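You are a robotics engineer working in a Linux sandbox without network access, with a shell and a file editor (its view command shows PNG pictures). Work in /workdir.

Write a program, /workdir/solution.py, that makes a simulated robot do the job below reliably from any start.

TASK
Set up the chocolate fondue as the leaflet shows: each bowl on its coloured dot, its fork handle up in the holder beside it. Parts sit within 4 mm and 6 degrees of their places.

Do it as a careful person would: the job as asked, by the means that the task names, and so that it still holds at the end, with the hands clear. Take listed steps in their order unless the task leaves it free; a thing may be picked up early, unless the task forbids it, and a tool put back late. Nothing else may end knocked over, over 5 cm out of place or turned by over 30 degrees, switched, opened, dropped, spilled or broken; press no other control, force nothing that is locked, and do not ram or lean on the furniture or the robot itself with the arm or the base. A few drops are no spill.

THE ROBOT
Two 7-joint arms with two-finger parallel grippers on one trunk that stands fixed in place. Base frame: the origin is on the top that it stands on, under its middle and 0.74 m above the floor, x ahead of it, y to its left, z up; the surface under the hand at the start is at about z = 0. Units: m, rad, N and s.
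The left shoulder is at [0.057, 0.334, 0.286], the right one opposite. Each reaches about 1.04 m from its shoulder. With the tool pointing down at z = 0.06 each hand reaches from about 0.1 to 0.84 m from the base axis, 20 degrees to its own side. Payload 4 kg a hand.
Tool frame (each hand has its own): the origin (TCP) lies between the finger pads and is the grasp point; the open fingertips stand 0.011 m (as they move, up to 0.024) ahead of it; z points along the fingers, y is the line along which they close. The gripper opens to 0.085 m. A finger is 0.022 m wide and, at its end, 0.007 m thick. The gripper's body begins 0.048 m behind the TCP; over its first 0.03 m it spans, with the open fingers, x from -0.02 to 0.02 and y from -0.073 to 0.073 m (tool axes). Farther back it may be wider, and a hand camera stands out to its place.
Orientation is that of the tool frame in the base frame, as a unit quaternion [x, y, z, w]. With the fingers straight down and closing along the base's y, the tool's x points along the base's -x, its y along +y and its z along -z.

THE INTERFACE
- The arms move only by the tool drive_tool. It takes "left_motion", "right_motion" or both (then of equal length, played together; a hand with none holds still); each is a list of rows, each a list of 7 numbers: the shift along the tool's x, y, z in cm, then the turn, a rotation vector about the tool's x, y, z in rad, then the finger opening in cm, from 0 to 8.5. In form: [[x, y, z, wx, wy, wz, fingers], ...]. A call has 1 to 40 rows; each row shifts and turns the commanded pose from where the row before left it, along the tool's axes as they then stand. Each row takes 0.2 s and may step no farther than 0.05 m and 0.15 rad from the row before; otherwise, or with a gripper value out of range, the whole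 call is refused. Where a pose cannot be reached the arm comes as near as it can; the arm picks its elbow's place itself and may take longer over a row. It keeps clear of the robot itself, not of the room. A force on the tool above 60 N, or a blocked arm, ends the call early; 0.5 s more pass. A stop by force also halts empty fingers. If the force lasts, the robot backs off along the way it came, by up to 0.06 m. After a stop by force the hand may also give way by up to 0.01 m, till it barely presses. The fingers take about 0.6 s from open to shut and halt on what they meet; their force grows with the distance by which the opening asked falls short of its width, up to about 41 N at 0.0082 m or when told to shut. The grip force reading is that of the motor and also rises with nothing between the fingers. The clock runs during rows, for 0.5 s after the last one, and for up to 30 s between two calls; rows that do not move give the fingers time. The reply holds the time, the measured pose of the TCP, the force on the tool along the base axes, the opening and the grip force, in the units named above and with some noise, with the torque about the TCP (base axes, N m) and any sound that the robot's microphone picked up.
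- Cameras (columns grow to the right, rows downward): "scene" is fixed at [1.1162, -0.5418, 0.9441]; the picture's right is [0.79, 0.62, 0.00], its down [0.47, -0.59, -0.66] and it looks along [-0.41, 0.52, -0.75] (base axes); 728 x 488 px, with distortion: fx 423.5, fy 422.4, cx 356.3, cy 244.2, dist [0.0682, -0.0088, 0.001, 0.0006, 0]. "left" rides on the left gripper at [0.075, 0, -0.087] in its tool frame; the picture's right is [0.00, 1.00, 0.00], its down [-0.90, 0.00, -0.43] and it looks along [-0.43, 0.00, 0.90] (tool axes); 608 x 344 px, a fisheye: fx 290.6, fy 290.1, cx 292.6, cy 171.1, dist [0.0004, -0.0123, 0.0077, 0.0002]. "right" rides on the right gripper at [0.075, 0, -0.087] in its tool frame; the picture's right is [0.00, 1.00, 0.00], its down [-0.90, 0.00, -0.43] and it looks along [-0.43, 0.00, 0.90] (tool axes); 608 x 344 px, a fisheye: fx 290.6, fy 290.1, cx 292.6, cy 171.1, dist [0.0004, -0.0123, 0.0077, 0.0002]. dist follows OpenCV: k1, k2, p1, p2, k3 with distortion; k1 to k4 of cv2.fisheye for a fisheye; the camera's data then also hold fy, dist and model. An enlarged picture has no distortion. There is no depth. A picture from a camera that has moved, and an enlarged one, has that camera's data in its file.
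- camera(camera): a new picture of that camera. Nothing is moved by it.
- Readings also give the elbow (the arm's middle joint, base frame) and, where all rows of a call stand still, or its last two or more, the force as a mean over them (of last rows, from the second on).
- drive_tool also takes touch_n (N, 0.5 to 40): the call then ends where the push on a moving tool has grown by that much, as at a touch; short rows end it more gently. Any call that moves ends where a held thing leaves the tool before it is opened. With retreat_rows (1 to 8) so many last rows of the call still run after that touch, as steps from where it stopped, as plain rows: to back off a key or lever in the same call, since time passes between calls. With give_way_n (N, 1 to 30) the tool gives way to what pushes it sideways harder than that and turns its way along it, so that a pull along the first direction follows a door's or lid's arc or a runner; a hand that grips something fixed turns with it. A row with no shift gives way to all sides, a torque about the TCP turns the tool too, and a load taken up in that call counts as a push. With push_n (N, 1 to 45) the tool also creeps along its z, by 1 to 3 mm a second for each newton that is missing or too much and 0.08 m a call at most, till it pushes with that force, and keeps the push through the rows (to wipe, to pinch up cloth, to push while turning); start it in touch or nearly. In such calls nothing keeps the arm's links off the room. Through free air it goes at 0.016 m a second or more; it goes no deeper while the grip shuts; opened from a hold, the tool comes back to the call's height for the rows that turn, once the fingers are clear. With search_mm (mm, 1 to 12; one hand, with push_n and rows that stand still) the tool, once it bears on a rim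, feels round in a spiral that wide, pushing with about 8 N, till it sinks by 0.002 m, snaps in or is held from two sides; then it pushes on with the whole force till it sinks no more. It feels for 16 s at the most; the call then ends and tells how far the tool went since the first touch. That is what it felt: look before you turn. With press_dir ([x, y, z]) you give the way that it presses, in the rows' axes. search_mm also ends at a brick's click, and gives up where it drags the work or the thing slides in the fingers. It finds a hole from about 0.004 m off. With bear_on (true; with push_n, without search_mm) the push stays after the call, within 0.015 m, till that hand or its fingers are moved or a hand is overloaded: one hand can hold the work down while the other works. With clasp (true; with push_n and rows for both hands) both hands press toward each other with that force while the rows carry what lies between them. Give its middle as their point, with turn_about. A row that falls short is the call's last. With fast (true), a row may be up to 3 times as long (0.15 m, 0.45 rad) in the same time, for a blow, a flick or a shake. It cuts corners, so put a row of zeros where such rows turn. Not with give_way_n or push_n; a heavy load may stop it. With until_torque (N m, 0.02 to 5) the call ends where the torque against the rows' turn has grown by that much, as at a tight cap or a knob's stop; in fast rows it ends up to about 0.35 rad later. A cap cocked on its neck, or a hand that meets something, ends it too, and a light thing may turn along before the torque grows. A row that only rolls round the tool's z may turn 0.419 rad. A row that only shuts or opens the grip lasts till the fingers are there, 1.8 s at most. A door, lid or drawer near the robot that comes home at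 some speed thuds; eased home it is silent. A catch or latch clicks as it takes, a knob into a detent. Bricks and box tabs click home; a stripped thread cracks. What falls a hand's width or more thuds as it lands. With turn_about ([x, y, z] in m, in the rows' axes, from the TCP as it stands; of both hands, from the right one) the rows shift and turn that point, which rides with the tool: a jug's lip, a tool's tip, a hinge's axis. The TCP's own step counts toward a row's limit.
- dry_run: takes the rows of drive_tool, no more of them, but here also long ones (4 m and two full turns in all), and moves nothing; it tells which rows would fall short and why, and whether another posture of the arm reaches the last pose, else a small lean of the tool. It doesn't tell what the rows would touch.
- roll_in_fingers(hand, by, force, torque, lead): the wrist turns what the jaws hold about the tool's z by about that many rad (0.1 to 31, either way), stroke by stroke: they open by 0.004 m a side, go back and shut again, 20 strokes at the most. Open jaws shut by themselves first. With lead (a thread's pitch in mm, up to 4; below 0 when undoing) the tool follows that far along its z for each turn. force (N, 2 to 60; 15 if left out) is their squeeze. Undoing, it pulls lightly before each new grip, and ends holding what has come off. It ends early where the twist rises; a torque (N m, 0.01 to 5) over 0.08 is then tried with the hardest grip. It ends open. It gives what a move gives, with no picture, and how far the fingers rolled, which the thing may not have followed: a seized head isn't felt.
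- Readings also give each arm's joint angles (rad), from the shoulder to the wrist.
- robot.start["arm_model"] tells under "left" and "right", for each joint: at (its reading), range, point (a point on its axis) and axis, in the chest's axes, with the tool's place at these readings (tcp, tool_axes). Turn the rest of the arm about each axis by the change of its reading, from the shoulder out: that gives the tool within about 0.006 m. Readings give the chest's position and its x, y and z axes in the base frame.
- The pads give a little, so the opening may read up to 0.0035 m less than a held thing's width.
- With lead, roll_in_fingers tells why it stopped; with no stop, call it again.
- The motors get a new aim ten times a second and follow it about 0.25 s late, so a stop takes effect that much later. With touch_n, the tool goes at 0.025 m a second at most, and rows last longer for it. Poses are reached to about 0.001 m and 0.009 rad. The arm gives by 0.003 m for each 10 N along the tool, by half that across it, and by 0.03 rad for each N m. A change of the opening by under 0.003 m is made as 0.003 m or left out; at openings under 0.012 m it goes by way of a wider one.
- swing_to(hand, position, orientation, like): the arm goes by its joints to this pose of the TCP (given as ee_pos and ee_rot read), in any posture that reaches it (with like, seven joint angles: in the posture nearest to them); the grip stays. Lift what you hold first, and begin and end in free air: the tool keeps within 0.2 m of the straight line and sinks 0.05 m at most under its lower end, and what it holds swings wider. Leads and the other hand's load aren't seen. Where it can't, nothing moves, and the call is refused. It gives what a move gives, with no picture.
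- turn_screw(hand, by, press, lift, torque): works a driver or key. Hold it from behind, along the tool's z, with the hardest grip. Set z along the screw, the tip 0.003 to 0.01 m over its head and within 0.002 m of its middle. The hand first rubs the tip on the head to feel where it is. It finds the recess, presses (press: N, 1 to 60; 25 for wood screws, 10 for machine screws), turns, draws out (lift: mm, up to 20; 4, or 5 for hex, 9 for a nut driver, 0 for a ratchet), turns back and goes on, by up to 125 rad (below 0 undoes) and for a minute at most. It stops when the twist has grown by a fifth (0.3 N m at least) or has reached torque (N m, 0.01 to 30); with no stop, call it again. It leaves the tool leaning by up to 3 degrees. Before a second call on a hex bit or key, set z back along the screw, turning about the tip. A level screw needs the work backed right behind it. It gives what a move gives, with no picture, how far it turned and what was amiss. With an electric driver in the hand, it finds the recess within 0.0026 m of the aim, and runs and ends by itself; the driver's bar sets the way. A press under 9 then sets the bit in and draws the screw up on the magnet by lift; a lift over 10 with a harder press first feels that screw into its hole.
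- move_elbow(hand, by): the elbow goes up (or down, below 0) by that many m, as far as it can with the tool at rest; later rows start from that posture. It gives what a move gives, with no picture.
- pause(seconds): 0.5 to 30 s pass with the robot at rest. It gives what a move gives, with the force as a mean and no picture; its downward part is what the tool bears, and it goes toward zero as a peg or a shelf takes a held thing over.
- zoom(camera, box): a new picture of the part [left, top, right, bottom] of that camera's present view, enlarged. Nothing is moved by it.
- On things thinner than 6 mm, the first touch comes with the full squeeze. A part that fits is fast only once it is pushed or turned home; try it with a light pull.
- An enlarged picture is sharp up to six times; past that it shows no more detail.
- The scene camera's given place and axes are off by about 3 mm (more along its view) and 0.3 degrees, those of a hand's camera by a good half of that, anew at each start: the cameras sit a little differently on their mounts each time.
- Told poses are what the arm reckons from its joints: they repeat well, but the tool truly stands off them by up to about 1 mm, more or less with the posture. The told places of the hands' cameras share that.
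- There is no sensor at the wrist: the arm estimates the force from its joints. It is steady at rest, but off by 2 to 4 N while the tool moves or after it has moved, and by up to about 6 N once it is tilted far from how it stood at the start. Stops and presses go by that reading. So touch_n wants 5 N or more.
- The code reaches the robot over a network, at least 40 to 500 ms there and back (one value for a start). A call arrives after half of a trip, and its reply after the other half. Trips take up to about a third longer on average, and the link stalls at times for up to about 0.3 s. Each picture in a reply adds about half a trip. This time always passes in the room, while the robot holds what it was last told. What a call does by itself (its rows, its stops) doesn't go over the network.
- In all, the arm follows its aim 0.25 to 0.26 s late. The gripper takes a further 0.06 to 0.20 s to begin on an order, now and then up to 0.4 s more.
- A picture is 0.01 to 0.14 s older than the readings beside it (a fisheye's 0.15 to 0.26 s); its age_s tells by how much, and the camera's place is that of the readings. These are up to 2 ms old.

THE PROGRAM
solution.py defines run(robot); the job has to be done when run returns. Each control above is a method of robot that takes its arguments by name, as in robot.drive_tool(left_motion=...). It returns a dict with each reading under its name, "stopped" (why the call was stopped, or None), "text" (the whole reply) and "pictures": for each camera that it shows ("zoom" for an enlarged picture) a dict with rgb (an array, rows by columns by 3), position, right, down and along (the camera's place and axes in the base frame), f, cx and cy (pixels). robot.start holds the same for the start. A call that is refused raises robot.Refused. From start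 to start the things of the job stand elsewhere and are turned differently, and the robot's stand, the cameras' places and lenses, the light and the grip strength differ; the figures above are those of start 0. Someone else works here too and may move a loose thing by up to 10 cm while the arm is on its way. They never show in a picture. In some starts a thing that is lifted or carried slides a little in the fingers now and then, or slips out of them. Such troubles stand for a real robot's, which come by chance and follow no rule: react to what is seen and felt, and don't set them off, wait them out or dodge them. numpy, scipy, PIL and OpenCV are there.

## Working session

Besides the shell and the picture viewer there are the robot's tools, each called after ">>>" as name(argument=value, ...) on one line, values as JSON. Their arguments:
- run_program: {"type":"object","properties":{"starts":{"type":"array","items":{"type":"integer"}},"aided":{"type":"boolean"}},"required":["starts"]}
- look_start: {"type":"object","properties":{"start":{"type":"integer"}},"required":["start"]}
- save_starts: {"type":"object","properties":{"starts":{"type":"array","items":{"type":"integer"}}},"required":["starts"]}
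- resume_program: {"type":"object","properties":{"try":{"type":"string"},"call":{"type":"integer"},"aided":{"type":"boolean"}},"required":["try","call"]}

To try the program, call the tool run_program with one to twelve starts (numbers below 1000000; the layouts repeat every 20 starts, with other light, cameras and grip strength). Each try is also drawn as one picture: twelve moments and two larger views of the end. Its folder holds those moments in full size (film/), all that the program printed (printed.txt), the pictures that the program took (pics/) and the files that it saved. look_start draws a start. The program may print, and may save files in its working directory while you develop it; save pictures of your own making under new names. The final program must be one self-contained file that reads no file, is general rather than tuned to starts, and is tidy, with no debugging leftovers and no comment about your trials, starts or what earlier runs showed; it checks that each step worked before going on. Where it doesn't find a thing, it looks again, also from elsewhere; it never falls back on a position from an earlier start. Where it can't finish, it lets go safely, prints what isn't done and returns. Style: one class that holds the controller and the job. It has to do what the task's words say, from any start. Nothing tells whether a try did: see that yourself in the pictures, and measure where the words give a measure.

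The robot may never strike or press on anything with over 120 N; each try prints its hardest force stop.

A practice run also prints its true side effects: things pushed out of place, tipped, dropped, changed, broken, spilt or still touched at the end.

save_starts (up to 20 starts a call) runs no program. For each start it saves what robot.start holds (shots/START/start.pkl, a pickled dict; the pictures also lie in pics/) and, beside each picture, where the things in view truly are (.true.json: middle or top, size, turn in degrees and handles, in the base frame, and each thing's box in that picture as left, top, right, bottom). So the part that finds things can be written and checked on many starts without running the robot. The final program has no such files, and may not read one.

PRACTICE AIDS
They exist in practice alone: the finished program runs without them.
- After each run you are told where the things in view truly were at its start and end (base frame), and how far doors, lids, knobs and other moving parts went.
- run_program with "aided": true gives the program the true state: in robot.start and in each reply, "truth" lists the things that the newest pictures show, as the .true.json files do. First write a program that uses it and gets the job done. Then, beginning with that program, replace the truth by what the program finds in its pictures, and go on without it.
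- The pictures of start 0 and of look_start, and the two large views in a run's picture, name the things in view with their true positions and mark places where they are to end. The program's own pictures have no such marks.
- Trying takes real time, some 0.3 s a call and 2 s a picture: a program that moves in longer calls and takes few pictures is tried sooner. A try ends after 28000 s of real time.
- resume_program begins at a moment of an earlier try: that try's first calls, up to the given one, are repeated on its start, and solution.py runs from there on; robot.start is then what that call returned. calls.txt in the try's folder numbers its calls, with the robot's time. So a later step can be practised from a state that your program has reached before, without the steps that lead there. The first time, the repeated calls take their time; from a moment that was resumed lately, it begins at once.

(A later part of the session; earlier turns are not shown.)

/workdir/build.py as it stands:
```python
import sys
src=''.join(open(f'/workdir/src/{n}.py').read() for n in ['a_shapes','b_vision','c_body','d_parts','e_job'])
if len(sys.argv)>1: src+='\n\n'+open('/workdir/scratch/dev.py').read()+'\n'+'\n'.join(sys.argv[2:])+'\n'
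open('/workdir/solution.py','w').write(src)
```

>>> run_program(starts=[1,12,17,28,2,5,10,13], aided=true)

```text
start 1: the program ran to its end; ended at 536 s after 215 calls; force stops 0; side effects: none; picture: runs/034_start1/film.png
truly, at the start (base frame, m): fondue board middle [0.48, -0.01, 0.032], turned 90.0 degrees; black leg middle [0.655, -0.308, 0.049], turned 92.0 degrees; black leg middle [0.654, -0.261, 0.049], turned 92.0 degrees; black leg middle [0.653, -0.214, 0.049], turned 92.0 degrees; pink tealight middle [0.536, -0.4, 0.013], turned 50.0 degrees; pot ring middle [0.533, -0.261, 0.01], turned -168.0 degrees; fondue pot middle [0.625, -0.397, 0.036], turned 92.0 degrees; red dip bowl middle [0.635, 0.431, 0.023], turned 88.0 degrees; red fondue fork middle [0.559, 0.292, 0.023], turned 88.0 degrees; green dip bowl middle [0.589, 0.369, 0.023], turned 88.0 degrees; green fondue fork middle [0.556, 0.232, 0.023], turned 88.0 degrees; yellow dip bowl middle [0.542, 0.435, 0.023], turned 88.0 degrees; yellow fondue fork middle [0.56, 0.322, 0.023], turned 88.0 degrees; blue dip bowl middle [0.497, 0.373, 0.023], turned 88.0 degrees; blue fondue fork middle [0.558, 0.262, 0.023], turned 88.0 degrees; fondue set leaflet middle [0.204, -0.058, 0.133], turned 90.0 degrees
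truly, at the end (base frame, m): fondue board middle [0.48, -0.01, 0.032], turned 90.0 degrees; black leg middle [0.425, -0.01, 0.062], turned 104.0 degrees; black leg middle [0.508, 0.038, 0.062], turned -63.0 degrees; black leg middle [0.508, -0.058, 0.062], turned -109.0 degrees; pink tealight middle [0.481, -0.01, 0.026], turned 50.0 degrees; pot ring middle [0.533, -0.261, 0.01], turned -168.0 degrees; fondue pot middle [0.625, -0.397, 0.036], turned 92.0 degrees; red dip bowl middle [0.635, 0.431, 0.023], turned 88.0 degrees; red fondue fork middle [0.559, 0.292, 0.023], turned 88.0 degrees; green dip bowl middle [0.589, 0.369, 0.023], turned 88.0 degrees; green fondue fork middle [0.556, 0.232, 0.023], turned 88.0 degrees; yellow dip bowl middle [0.542, 0.435, 0.023], turned 88.0 degrees; yellow fondue fork middle [0.56, 0.322, 0.023], turned 88.0 degrees; blue dip bowl middle [0.497, 0.373, 0.023], turned 88.0 degrees; blue fondue fork middle [0.558, 0.262, 0.023], turned 88.0 degrees; toy boat middle [0.4, -0.55, 0.018], turned 160.0 degrees
Not done: ring, pot, green bowl, red bowl, yellow bowl, blue bowl, green fork, red fork, yellow fork, blue fork

start 12: the program ran to its end; ended at 1297 s after 364 calls; force stops 0; side effects: none; picture: runs/034_start12/film.png
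truly, at the start (base frame, m): fondue board middle [0.48, -0.01, 0.032], turned 90.0 degrees; black leg middle [0.639, -0.302, 0.049], turned 89.0 degrees; black leg middle [0.64, -0.255, 0.049], turned 89.0 degrees; black leg middle [0.641, -0.208, 0.049], turned 89.0 degrees; pink tealight middle [0.475, -0.356, 0.013], turned -41.0 degrees; pot ring middle [0.526, -0.26, 0.01], turned 89.0 degrees; fondue pot middle [0.604, -0.39, 0.036], turned 89.0 degrees; red dip bowl middle [0.571, 0.428, 0.023], turned 89.0 degrees; red fondue fork middle [0.497, 0.288, 0.023], turned 89.0 degrees; green dip bowl middle [0.526, 0.365, 0.023], turned 89.0 degrees; green fondue fork middle [0.495, 0.228, 0.023], turned 89.0 degrees; yellow dip bowl middle [0.478, 0.43, 0.023], turned 89.0 degrees; yellow fondue fork middle [0.498, 0.318, 0.023], turned 89.0 degrees; blue dip bowl middle [0.433, 0.367, 0.023], turned 89.0 degrees; blue fondue fork middle [0.496, 0.258, 0.023], turned 89.0 degrees; fork tray middle [0.501, 0.338, 0.012], turned 89.0 degrees
truly, at the end (base frame, m): fondue board middle [0.573, 0.023, 0.032], turned 89.0 degrees; black leg middle [0.394, -0.068, 0.006], turned -127.0 degrees; black leg middle [0.602, 0.071, 0.062], turned -167.0 degrees; black leg middle [0.518, 0.025, 0.062], turned -75.0 degrees; pink tealight middle [0.573, 0.024, 0.026], turned 3.0 degrees; pot ring middle [0.526, -0.26, 0.01], turned 89.0 degrees; fondue pot middle [0.604, -0.39, 0.036], turned 89.0 degrees; red dip bowl middle [0.571, 0.428, 0.023], turned 89.0 degrees; red fondue fork middle [0.497, 0.288, 0.023], turned 89.0 degrees; green dip bowl middle [0.526, 0.365, 0.023], turned 89.0 degrees; green fondue fork middle [0.496, 0.226, 0.023], turned 88.0 degrees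; yellow dip bowl middle [0.478, 0.43, 0.023], turned 89.0 degrees; yellow fondue fork middle [0.498, 0.318, 0.023], turned 89.0 degrees; blue dip bowl middle [0.433, 0.367, 0.023], turned 89.0 degrees; blue fondue fork middle [0.497, 0.256, 0.023], turned 89.0 degrees; toy boat middle [0.4, -0.55, 0.018], turned 160.0 degrees
Not done: leg 2, ring, pot, green bowl, red bowl, yellow bowl, blue bowl, green fork, red fork, yellow fork, blue fork

start 17: the program ran to its end; ended at 691 s after 237 calls; force stops 0; side effects: none; picture: runs/034_start17/film.png
truly, at the start (base frame, m): fondue board middle [0.508, 0.04, 0.032], turned 89.0 degrees; black leg middle [0.678, -0.259, 0.049], turned 89.0 degrees; black leg middle [0.679, -0.212, 0.049], turned 89.0 degrees; black leg middle [0.68, -0.165, 0.049], turned 89.0 degrees; pink tealight middle [0.54, -0.328, 0.013], turned 4.0 degrees; pot ring middle [0.565, -0.217, 0.01], turned 89.0 degrees; fondue pot middle [0.643, -0.359, 0.036], turned 44.0 degrees; red dip bowl middle [0.641, 0.47, 0.023], turned 88.0 degrees; red fondue fork middle [0.567, 0.33, 0.023], turned 89.0 degrees; green dip bowl middle [0.597, 0.407, 0.023], turned 88.0 degrees; green fondue fork middle [0.565, 0.27, 0.023], turned 89.0 degrees; yellow dip bowl middle [0.548, 0.472, 0.023], turned 88.0 degrees; yellow fondue fork middle [0.568, 0.36, 0.023], turned 89.0 degrees; blue dip bowl middle [0.504, 0.41, 0.023], turned 88.0 degrees; blue fondue fork middle [0.566, 0.3, 0.023], turned 89.0 degrees; fondue set leaflet middle [0.264, -0.022, 0.133], turned 99.0 degrees
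truly, at the end (base frame, m): fondue board middle [0.508, 0.04, 0.032], turned 89.0 degrees; black leg middle [0.453, 0.041, 0.062], turned 167.0 degrees; black leg middle [0.536, -0.008, 0.062], turned 45.0 degrees; black leg middle [0.537, 0.088, 0.062], turned 83.0 degrees; pink tealight middle [0.508, 0.041, 0.026], turned 2.0 degrees; pot ring middle [0.565, -0.217, 0.01], turned 89.0 degrees; fondue pot middle [0.643, -0.359, 0.036], turned 44.0 degrees; red dip bowl middle [0.641, 0.47, 0.023], turned 88.0 degrees; red fondue fork middle [0.567, 0.33, 0.023], turned 89.0 degrees; green dip bowl middle [0.597, 0.407, 0.023], turned 88.0 degrees; green fondue fork middle [0.565, 0.27, 0.023], turned 89.0 degrees; yellow dip bowl middle [0.548, 0.472, 0.023], turned 88.0 degrees; yellow fondue fork middle [0.568, 0.36, 0.023], turned 89.0 degrees; blue dip bowl middle [0.504, 0.41, 0.023], turned 88.0 degrees; blue fondue fork middle [0.566, 0.3, 0.023], turned 89.0 degrees; toy boat middle [0.45, -0.5, 0.018], turned 160.0 degrees
Not done: ring, pot, green bowl, red bowl, yellow bowl, blue bowl, green fork, red fork, yellow fork, blue fork

start 28: the program ran to its end; ended at 1218 s after 358 calls; force stops 0; side effects: none; picture: runs/034_start28/film.png
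truly, at the start (base frame, m): fondue board middle [0.398, 0.09, 0.032], turned 46.0 degrees; black leg middle [0.308, -0.242, 0.049], turned 46.0 degrees; black leg middle [0.341, -0.208, 0.049], turned 46.0 degrees; black leg middle [0.374, -0.174, 0.049], turned 46.0 degrees; pink tealight middle [0.158, -0.191, 0.013], turned -154.0 degrees; pot ring middle [0.255, -0.133, 0.01], turned 46.0 degrees; fondue pot middle [0.223, -0.281, 0.036], turned 46.0 degrees; red dip bowl middle [0.803, 0.254, 0.023], turned 41.0 degrees; red fondue fork middle [0.649, 0.213, 0.023], turned 42.0 degrees; green dip bowl middle [0.726, 0.244, 0.023], turned 41.0 degrees; green fondue fork middle [0.604, 0.174, 0.023], turned 42.0 degrees; yellow dip bowl middle [0.741, 0.324, 0.023], turned 41.0 degrees; yellow fondue fork middle [0.672, 0.233, 0.023], turned 42.0 degrees; blue dip bowl middle [0.665, 0.314, 0.023], turned 41.0 degrees; blue fondue fork middle [0.626, 0.194, 0.023], turned 42.0 degrees; fondue set leaflet middle [0.253, 0.276, 0.133], turned 42.0 degrees
truly, at the end (base frame, m): fondue board middle [0.46, 0.038, 0.032], turned 51.0 degrees; black leg middle [0.294, -0.035, 0.006], turned -134.0 degrees; black leg middle [0.412, -0.046, 0.028], turned 4.0 degrees; black leg middle [0.512, 0.058, 0.062], turned 6.0 degrees; pink tealight middle [0.46, 0.038, 0.026], turned -164.0 degrees; pot ring middle [0.255, -0.134, 0.01], turned 45.0 degrees; fondue pot middle [0.223, -0.281, 0.036], turned 45.0 degrees; red dip bowl middle [0.803, 0.254, 0.023], turned 41.0 degrees; red fondue fork middle [0.649, 0.213, 0.023], turned 42.0 degrees; green dip bowl middle [0.726, 0.244, 0.023], turned 41.0 degrees; green fondue fork middle [0.604, 0.174, 0.023], turned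 42.0 degrees; yellow dip bowl middle [0.741, 0.324, 0.023], turned 41.0 degrees; yellow fondue fork middle [0.672, 0.233, 0.023], turned 42.0 degrees; blue dip bowl middle [0.665, 0.314, 0.023], turned 41.0 degrees; blue fondue fork middle [0.626, 0.194, 0.023], turned 42.0 degrees; fondue set leaflet middle [0.253, 0.276, 0.133], turned 42.0 degrees
Not done: leg 1, leg 2, ring, pot, green bowl, red bowl, yellow bowl, blue bowl, green fork, red fork, yellow fork, blue fork

start 2: the program ran to its end; ended at 575 s after 250 calls; force stops 0; side effects: none; picture: runs/034_start2/film.png
truly, at the start (base frame, m): fondue board middle [0.505, 0.036, 0.032], turned 88.0 degrees; black leg middle [0.668, -0.265, 0.049], turned 87.0 degrees; black leg middle [0.67, -0.218, 0.049], turned 87.0 degrees; black leg middle [0.673, -0.171, 0.049], turned 87.0 degrees; pink tealight middle [0.523, -0.345, 0.013], turned 87.0 degrees; pot ring middle [0.556, -0.219, 0.01], turned 87.0 degrees; fondue pot middle [0.63, -0.351, 0.036], turned 87.0 degrees; red dip bowl middle [0.643, 0.459, 0.023], turned 93.0 degrees; red fondue fork middle [0.58, 0.313, 0.023], turned 93.0 degrees; green dip bowl middle [0.603, 0.393, 0.023], turned 93.0 degrees; green fondue fork middle [0.583, 0.253, 0.023], turned 93.0 degrees; yellow dip bowl middle [0.55, 0.454, 0.023], turned 93.0 degrees; yellow fondue fork middle [0.578, 0.343, 0.023], turned 93.0 degrees; blue dip bowl middle [0.511, 0.388, 0.023], turned 93.0 degrees; blue fondue fork middle [0.581, 0.283, 0.023], turned 93.0 degrees; fondue set leaflet middle [0.261, 0.028, 0.133], turned 84.0 degrees
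truly, at the end (base frame, m): fondue board middle [0.505, 0.036, 0.032], turned 88.0 degrees; black leg middle [0.449, 0.038, 0.062], turned -33.0 degrees; black leg middle [0.534, 0.083, 0.062], turned -89.0 degrees; black leg middle [0.531, -0.013, 0.062], turned 135.0 degrees; pink tealight middle [0.505, 0.036, 0.026], turned 83.0 degrees; pot ring middle [0.556, -0.219, 0.01], turned 87.0 degrees; fondue pot middle [0.63, -0.351, 0.036], turned 87.0 degrees; red dip bowl middle [0.643, 0.459, 0.023], turned 93.0 degrees; red fondue fork middle [0.58, 0.313, 0.023], turned 93.0 degrees; green dip bowl middle [0.603, 0.393, 0.023], turned 93.0 degrees; green fondue fork middle [0.583, 0.253, 0.023], turned 93.0 degrees; yellow dip bowl middle [0.55, 0.454, 0.023], turned 93.0 degrees; yellow fondue fork middle [0.578, 0.343, 0.023], turned 93.0 degrees; blue dip bowl middle [0.511, 0.388, 0.023], turned 93.0 degrees; blue fondue fork middle [0.581, 0.283, 0.023], turned 93.0 degrees; toy boat middle [0.45, -0.5, 0.018], turned 160.0 degrees
Not done: ring, pot, green bowl, red bowl, yellow bowl, blue bowl, green fork, red fork, yellow fork, blue fork

start 5: the program ran to its end; ended at 991 s after 299 calls; force stops 0; side effects: none; picture: runs/034_start5/film.png
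truly, at the start (base frame, m): fondue board middle [0.469, -0.003, 0.032], turned 86.0 degrees; black leg middle [0.617, -0.311, 0.049], turned 87.0 degrees; black leg middle [0.62, -0.264, 0.049], turned 87.0 degrees; black leg middle [0.623, -0.217, 0.049], turned 87.0 degrees; pink tealight middle [0.488, -0.383, 0.013], turned -113.0 degrees; pot ring middle [0.497, -0.256, 0.01], turned -114.0 degrees; fondue pot middle [0.579, -0.397, 0.036], turned 87.0 degrees; red dip bowl middle [0.633, 0.434, 0.023], turned 87.0 degrees; red fondue fork middle [0.556, 0.295, 0.023], turned 88.0 degrees; green dip bowl middle [0.587, 0.372, 0.023], turned 87.0 degrees; green fondue fork middle [0.553, 0.235, 0.023], turned 88.0 degrees; yellow dip bowl middle [0.54, 0.438, 0.023], turned 87.0 degrees; yellow fondue fork middle [0.557, 0.325, 0.023], turned 88.0 degrees; blue dip bowl middle [0.494, 0.377, 0.023], turned 87.0 degrees; blue fondue fork middle [0.554, 0.265, 0.023], turned 88.0 degrees; pot tray middle [0.538, -0.318, 0.013], turned 87.0 degrees
truly, at the end (base frame, m): fondue board middle [0.469, -0.003, 0.032], turned 86.0 degrees; black leg middle [0.414, 0.001, 0.062], turned -64.0 degrees; black leg middle [0.5, 0.043, 0.062], turned 91.0 degrees; black leg middle [0.494, -0.053, 0.062], turned -69.0 degrees; pink tealight middle [0.47, -0.003, 0.026], turned -102.0 degrees; pot ring middle [0.497, -0.256, 0.01], turned -114.0 degrees; fondue pot middle [0.579, -0.397, 0.036], turned 87.0 degrees; red dip bowl middle [0.633, 0.434, 0.023], turned 87.0 degrees; red fondue fork middle [0.556, 0.295, 0.023], turned 88.0 degrees; green dip bowl middle [0.587, 0.372, 0.023], turned 87.0 degrees; green fondue fork middle [0.553, 0.235, 0.023], turned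 88.0 degrees; yellow dip bowl middle [0.54, 0.438, 0.023], turned 87.0 degrees; yellow fondue fork middle [0.557, 0.325, 0.023], turned 88.0 degrees; blue dip bowl middle [0.494, 0.377, 0.023], turned 87.0 degrees; blue fondue fork middle [0.554, 0.265, 0.023], turned 88.0 degrees; toy boat middle [0.4, -0.55, 0.018], turned 160.0 degrees
Not done: ring, pot, green bowl, red bowl, yellow bowl, blue bowl, green fork, red fork, yellow fork, blue fork

start 10: the program ran to its end; ended at 3040 s after 667 calls; force stops 0; side effects: none; picture: runs/034_start10/film.png
truly, at the start (base frame, m): fondue board middle [0.471, -0.012, 0.032], turned 89.0 degrees; black leg middle [0.592, -0.305, 0.049], turned 93.0 degrees; black leg middle [0.589, -0.258, 0.049], turned 93.0 degrees; black leg middle [0.587, -0.212, 0.049], turned 93.0 degrees; pink tealight middle [0.434, -0.381, 0.013], turned -170.0 degrees; pot ring middle [0.476, -0.272, 0.01], turned 93.0 degrees; fondue pot middle [0.565, -0.395, 0.036], turned 93.0 degrees; red dip bowl middle [0.567, 0.442, 0.023], turned 107.0 degrees; red fondue fork middle [0.54, 0.286, 0.023], turned 107.0 degrees; green dip bowl middle [0.544, 0.369, 0.023], turned 107.0 degrees; green fondue fork middle [0.557, 0.229, 0.023], turned 107.0 degrees; yellow dip bowl middle [0.478, 0.416, 0.023], turned 107.0 degrees; yellow fondue fork middle [0.531, 0.315, 0.023], turned 107.0 degrees; blue dip bowl middle [0.455, 0.342, 0.023], turned 107.0 degrees; blue fondue fork middle [0.549, 0.257, 0.023], turned 107.0 degrees; pot tray middle [0.515, -0.322, 0.013], turned 93.0 degrees
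truly, at the end (base frame, m): fondue board middle [0.471, -0.012, 0.032], turned 89.0 degrees; black leg middle [0.415, -0.011, 0.062], turned -106.0 degrees; black leg middle [0.526, 0.048, 0.059], turned 105.0 degrees; black leg middle [0.497, -0.06, 0.062], turned -5.0 degrees; pink tealight middle [0.47, -0.012, 0.026], turned -171.0 degrees; pot ring middle [0.476, -0.272, 0.01], turned 93.0 degrees; fondue pot middle [0.564, -0.395, 0.036], turned 93.0 degrees; red dip bowl middle [0.567, 0.442, 0.023], turned 107.0 degrees; red fondue fork middle [0.54, 0.286, 0.023], turned 107.0 degrees; green dip bowl middle [0.544, 0.369, 0.023], turned 107.0 degrees; green fondue fork middle [0.557, 0.229, 0.023], turned 107.0 degrees; yellow dip bowl middle [0.478, 0.416, 0.023], turned 107.0 degrees; yellow fondue fork middle [0.531, 0.315, 0.023], turned 107.0 degrees; blue dip bowl middle [0.455, 0.342, 0.023], turned 107.0 degrees; blue fondue fork middle [0.549, 0.257, 0.023], turned 107.0 degrees; toy boat middle [0.4, -0.55, 0.018], turned 160.0 degrees
Not done: leg 3, ring, pot, green bowl, red bowl, yellow bowl, blue bowl, green fork, red fork, yellow fork, blue fork

start 13: the program ran to its end; ended at 1033 s after 375 calls; force stops 0; side effects: none; picture: runs/034_start13/film.png
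truly, at the start (base frame, m): fondue board middle [0.58, -0.01, 0.032], turned 90.0 degrees; black leg middle [0.72, -0.3, 0.049], turned 90.0 degrees; black leg middle [0.72, -0.253, 0.049], turned 90.0 degrees; black leg middle [0.72, -0.206, 0.049], turned 90.0 degrees; pink tealight middle [0.555, -0.353, 0.013], turned 11.0 degrees; pot ring middle [0.606, -0.259, 0.01], turned 90.0 degrees; fondue pot middle [0.709, -0.393, 0.036], turned -143.0 degrees; red dip bowl middle [0.665, 0.403, 0.023], turned 81.0 degrees; red fondue fork middle [0.573, 0.274, 0.023], turned 81.0 degrees; green dip bowl middle [0.613, 0.347, 0.023], turned 81.0 degrees; green fondue fork middle [0.564, 0.215, 0.023], turned 81.0 degrees; yellow dip bowl middle [0.573, 0.418, 0.023], turned 81.0 degrees; yellow fondue fork middle [0.578, 0.303, 0.023], turned 81.0 degrees; blue dip bowl middle [0.521, 0.361, 0.023], turned 81.0 degrees; blue fondue fork middle [0.568, 0.244, 0.023], turned 81.0 degrees; fondue set leaflet middle [0.304, -0.085, 0.133], turned 91.0 degrees
truly, at the end (base frame, m): fondue board middle [0.637, 0.0, 0.032], turned 90.0 degrees; black leg middle [0.582, -0.001, 0.062], turned 76.0 degrees; black leg middle [0.673, 0.019, 0.024], turned -108.0 degrees; black leg middle [0.666, -0.048, 0.062], turned -94.0 degrees; pink tealight middle [0.638, 0.0, 0.026], turned 11.0 degrees; pot ring middle [0.606, -0.259, 0.01], turned 90.0 degrees; fondue pot middle [0.709, -0.393, 0.036], turned -143.0 degrees; red dip bowl middle [0.665, 0.403, 0.023], turned 81.0 degrees; red fondue fork middle [0.573, 0.274, 0.023], turned 81.0 degrees; green dip bowl middle [0.613, 0.347, 0.023], turned 81.0 degrees; green fondue fork middle [0.564, 0.215, 0.023], turned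 81.0 degrees; yellow dip bowl middle [0.573, 0.418, 0.023], turned 81.0 degrees; yellow fondue fork middle [0.578, 0.303, 0.023], turned 81.0 degrees; blue dip bowl middle [0.521, 0.361, 0.023], turned 81.0 degrees; blue fondue fork middle [0.568, 0.244, 0.023], turned 81.0 degrees; toy boat middle [0.5, -0.55, 0.018], turned 160.0 degrees
Not done: leg 3, ring, pot, green bowl, red bowl, yellow bowl, blue bowl, green fork, red fork, yellow fork, blue fork
```

```bash
cd /workdir; for s in 12 28 10 13 5; do echo "== $s"; grep -E "DROP|PRINT|spot board" runs/034_start$s/log.txt | sed 's/\.0\([],]\)/\1/g' | cut -c1-170; done
```

```text
== 12
  14.6 #6  spot board True 1.9s [480.9, -10.4, -4.6]
  46.9 #19 PRINT getting ready: the board is not where it was
  60.5 #25  spot board True 1.9s [571.5, 21.1, -2.2]
 232.8 #92 DROP leg 1 from [523, 24, 168] to [([394, -68, 6], 90), ([640, -255, 49], 0), ([641, -208, 49], 0)]
 232.8 #92 PRINT leg 1: the leg 1 was dropped
 305.3 #108 PRINT leg 1: there is no room to grip the leg 1
 337.2 #117 PRINT leg 1: there is no room to grip the leg 1
 362.9 #122 PRINT leg 1: there is no room to grip the leg 1
 421.3 #136 PRINT leg 1: the fingers didn't close on the leg 1
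 460.4 #148 PRINT leg 1: there is no room to grip the leg 1
 542.0 #162 PRINT leg 1: there is no room to grip the leg 1
 569.4 #174 DROP leg 2 from [612, -31, 121] to [([394, -68, 6], 90), ([620, -2, 24], 90), ([641, -208, 49], 0)]
 569.4 #174 PRINT leg 2: the leg 2 was dropped
 615.8 #180 PRINT leg 2: there is no room to grip the leg 2
 641.5 #185 PRINT leg 2: there is no room to grip the leg 2
 664.3 #190 PRINT leg 2: there is no room to grip the leg 2
 689.6 #195 PRINT leg 2: there is no room to grip the leg 2
 736.2 #201 PRINT leg 2: there is no room to grip the leg 2
 769.4 #210 PRINT leg 2: there is no room to grip the leg 2
 794.3 #222 DROP leg 3 from [599, 72, 119] to [([394, -68, 6], 90), ([620, -2, 24], 90), ([640, 67, 32], 105)]
 794.3 #222 PRINT leg 3: the leg 3 was dropped
1149.2 #333 PRINT leg 2: there is no room to grip the leg 2
1173.3 #338 PRINT leg 2: there is no room to grip the leg 2
1199.4 #343 PRINT leg 2: there is no room to grip the leg 2
1223.3 #348 PRINT leg 2: there is no room to grip the leg 2
1248.8 #353 PRINT leg 2: there is no room to grip the leg 2
1271.0 #358 PRINT leg 2: there is no room to grip the leg 2
1296.9 #364 PRINT leg 2: there is no room to grip the leg 2
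1296.9 #364 PRINT Not done: leg 2, ring, pot, green bowl, red bowl, yellow bowl, blue bowl, green fork, red fork, yellow fork, blue fork
== 28
  15.0 #7  spot board True 1.3s [397.7, 89.5, 0.5]
  43.9 #19 PRINT getting ready: the board is not where it was
  52.8 #23  spot board True 1.8s [458.8, 39.6, -0.8]
 193.6 #82 DROP leg 1 from [380, -48, 157] to [([295, -34, 6], 90), ([341, -208, 49], 0), ([374, -174, 49], 0)]
 193.6 #82 PRINT leg 1: the leg 1 was dropped
 224.2 #88 PRINT leg 1: there is no room to grip the leg 1
 254.7 #94 PRINT leg 1: there is no room to grip the leg 1
 297.6 #99 PRINT leg 1: there is no room to grip the leg 1
 324.8 #104 PRINT leg 1: there is no room to grip the leg 1
 352.1 #109 PRINT leg 1: there is no room to grip the leg 1
 380.1 #114 PRINT leg 1: there is no room to grip the leg 1
 403.2 #125 DROP leg 2 from [454, -16, 125] to [([295, -34, 6], 90), ([341, -208, 49], 0), ([489, -44, 24], 90)]
 403.2 #125 PRINT leg 2: the leg 2 was dropped
 465.8 #140 PRINT leg 2: the fingers didn't close on the leg 2
 495.4 #148 PRINT leg 2: there is no room to grip the leg 2
 522.3 #153 PRINT leg 2: there is no room to grip the leg 2
 556.6 #163 PRINT leg 2: there is no room to grip the leg 2
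 589.5 #173 PRINT leg 2: there is no room to grip the leg 2
 620.2 #183 PRINT leg 2: there is no room to grip the leg 2
 642.5 #195 DROP leg 3 from [452, -46, 97] to [([294, -35, 6], 90), ([412, -46, 28], 98), ([489, -44, 24], 90)]
 642.5 #195 PRINT leg 3: the leg 3 was dropped
 816.2 #252 PRINT leg 1: there is no room to grip the leg 1
 847.4 #261 PRINT leg 1: there is no room to grip the leg 1
 877.5 #270 PRINT leg 1: there is no room to grip the leg 1
 903.1 #275 PRINT leg 1: there is no room to grip the leg 1
 936.9 #284 PRINT leg 1: there is no room to grip the leg 1
 968.2 #293 PRINT leg 1: there is no room to grip the leg 1
1001.9 #302 PRINT leg 1: there is no room to grip the leg 1
1036.6 #312 PRINT leg 2: there is no room to grip the leg 2
1070.5 #322 PRINT leg 2: there is no room to grip the leg 2
1100.4 #332 PRINT leg 2: there is no room to grip the leg 2
1132.5 #342 PRINT leg 2: there is no room to grip the leg 2
1162.2 #348 PRINT leg 2: there is no room to grip the leg 2
1189.9 #353 PRINT leg 2: there is no room to grip the leg 2
1217.7 #358 PRINT leg 2: there is no room to grip the leg 2
1217.7 #358 PRINT Not done: leg 1, leg 2, ring, pot, green bowl, red bowl, yellow bowl, blue bowl, green fork, red fork, yellow fork, blue fork
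== 10
  12.4 #7  spot board True 0.9s [468, -10.3, 1.2]
 140.0 #66 DROP leg 1 from [457, -87, 175] to [([443, -52, 24], 90), ([589, -258, 49], 0), ([587, -212, 49], 0)]
 140.0 #66 PRINT leg 1: the leg 1 was dropped
 250.2 #110 DROP leg 2 from [498, -70, 109] to [([415, -11, 62], 0), ([589, -258, 49], 0), ([515, -83, 27], 96)]
 250.2 #110 PRINT leg 2: the leg 2 was dropped
 420.2 #191 PRINT leg 2: the leg 2 doesn't go into its place
 535.0 #235 DROP leg 3 from [492, 31, 118] to [([415, -11, 62], 0), ([526, 48, 59], 57), ([497, -60, 62], 0)]
 535.0 #235 PRINT leg 3: the leg 3 was dropped
 845.4 #290 PRINT leg 3: the leg 3 doesn't stay where it was seen
 952.2 #304 PRINT leg 3: there is no room to grip the leg 3
1090.2 #326 PRINT leg 3: there is no room to grip the leg 3
1258.7 #358 PRINT leg 3: the leg 3 doesn't stay where it was seen
1325.3 #370 PRINT leg 3: there is no room to grip the leg 3
1536.9 #412 PRINT leg 3: the leg 3 doesn't stay where it was seen
1942.9 #472 PRINT leg 3: there is no room to grip the leg 3
2070.3 #492 PRINT leg 3: there is no room to grip the leg 3
2206.8 #521 PRINT leg 3: the leg 3 doesn't stay where it was seen
2269.8 #535 PRINT leg 3: there is no room to grip the leg 3
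2298.4 #540 PRINT leg 3: there is no room to grip the leg 3
2787.4 #627 PRINT leg 3: the leg 3 doesn't stay where it was seen
3013.3 #666 PRINT leg 3: the leg 3 doesn't stay where it was seen
3040.0 #667 PRINT Not done: leg 3, ring, pot, green bowl, red bowl, yellow bowl, blue bowl, green fork, red fork, yellow fork, blue fork
== 13
  14.5 #7  spot board True 2.0s [580.5, -10, -1.2]
  48.4 #19 PRINT getting ready: the board is not where it was
  61.0 #24  spot board True 1.2s [636.8, 0.9, -0.1]
 249.0 #99 DROP leg 1 from [611, -59, 156] to [([594, -52, 24], 90), ([720, -253, 49], 0), ([720, -206, 49], 0)]
 249.0 #99 PRINT leg 1: the leg 1 was dropped
 390.1 #143 DROP leg 2 from [668, -52, 125] to [([582, -1, 62], 0), ([720, -253, 49], 0), ([617, -83, 24], 90)]
 390.1 #143 PRINT leg 2: the leg 2 was dropped
 525.5 #182 PRINT leg 2: the right arm finds no free way
 573.5 #203 DROP leg 3 from [654, 48, 168] to [([582, -1, 62], 0), ([673, 19, 24], 90), ([666, -48, 62], 0)]
 573.5 #203 PRINT leg 3: the leg 3 was dropped
 620.0 #214 PRINT leg 3: there is no room to grip the leg 3
 653.1 #227 PRINT leg 3: there is no room to grip the leg 3
 685.7 #240 PRINT leg 3: there is no room to grip the leg 3
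 718.6 #254 PRINT leg 3: there is no room to grip the leg 3
 752.1 #267 PRINT leg 3: there is no room to grip the leg 3
 785.6 #281 PRINT leg 3: there is no room to grip the leg 3
 834.3 #301 PRINT leg 3: there is no room to grip the leg 3
 869.5 #315 PRINT leg 3: there is no room to grip the leg 3
 902.0 #328 PRINT leg 3: there is no room to grip the leg 3
 931.2 #338 PRINT leg 3: there is no room to grip the leg 3
 962.7 #351 PRINT leg 3: there is no room to grip the leg 3
 996.9 #365 PRINT leg 3: there is no room to grip the leg 3
1033.3 #375 PRINT leg 3: there is no room to grip the leg 3
1033.3 #375 PRINT Not done: leg 3, ring, pot, green bowl, red bowl, yellow bowl, blue bowl, green fork, red fork, yellow fork, blue fork
== 5
  13.6 #6  spot board True 1.3s [467.5, -5.1, -1.6]
 172.9 #67 DROP leg 1 from [436, -24, 102] to [([413, -65, 24], 90), ([620, -264, 49], 0), ([623, -217, 49], 0)]
 172.9 #67 PRINT leg 1: the leg 1 was dropped
 240.3 #87 PRINT leg 1: the right arm finds no free way
 372.0 #130 DROP leg 2 from [513, -75, 154] to [([414, 1, 62], 0), ([620, -264, 49], 0), ([491, -75, 24], 90)]
 372.0 #130 PRINT leg 2: the leg 2 was dropped
 406.9 #136 PRINT leg 2: there is no room to grip the leg 2
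 445.1 #141 PRINT leg 2: there is no room to grip the leg 2
 483.3 #146 PRINT leg 2: there is no room to grip the leg 2
 525.8 #155 PRINT leg 2: there is no room to grip the leg 2
 569.5 #165 PRINT leg 2: there is no room to grip the leg 2
 607.1 #171 PRINT leg 2: there is no room to grip the leg 2
 633.0 #182 DROP leg 3 from [525, -20, 125] to [([414, 1, 62], 0), ([522, -12, 24], 90), ([491, -75, 24], 90)]
 633.0 #182 PRINT leg 3: the leg 3 was dropped
 788.5 #231 PRINT leg 2: there is no room to grip the leg 2
 824.9 #240 PRINT leg 2: there is no room to grip the leg 2
 864.8 #253 PRINT leg 2: there is no room to grip the leg 2
 991.1 #299 PRINT Not done: ring, pot, green bowl, red bowl, yellow bowl, blue bowl, green fork, red fork, yellow fork, blue fork
```

```bash
cd /workdir && cp -r src src_035 && python3 build.py && python3 -m pyflakes solution.py; grep -c "" solution.py; tail -3 solution.py; cat scratch/score.py
```

```text
1720

def run(robot):
    Fondue(robot).work()
"""lines: start  bx by yaw  then red,green,yellow,blue: bowl x y fork x y (mm)"""
import sys,numpy as np
D=np.array([(40,-112),(76,-70),(-40,-112),(-76,-70),(-40,112),(-76,70),(40,112),(76,70)])@[1,1j]
for l in sys.stdin:
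    a=list(map(float,l.split()))
    if not a: continue
    p=np.reshape(a[4:],(-1,2))@[1,1j]-complex(*a[1:3]); y=np.radians(a[3]-90)
    fit=np.angle((p[::2]*D[::2].conj()).sum()*np.exp(-1j*y)); 
    e=abs(p-D*np.exp(1j*y)); e2=abs(p-D*np.exp(1j*(y+np.clip(fit,-.0087,.0087))))
    print(int(a[0]),'bowls',e2[::2].round(1),'forks',e[1::2].round(1),'with yaw from bowls',e2[1::2].round(1))
python3.13: No module named pyflakes
```

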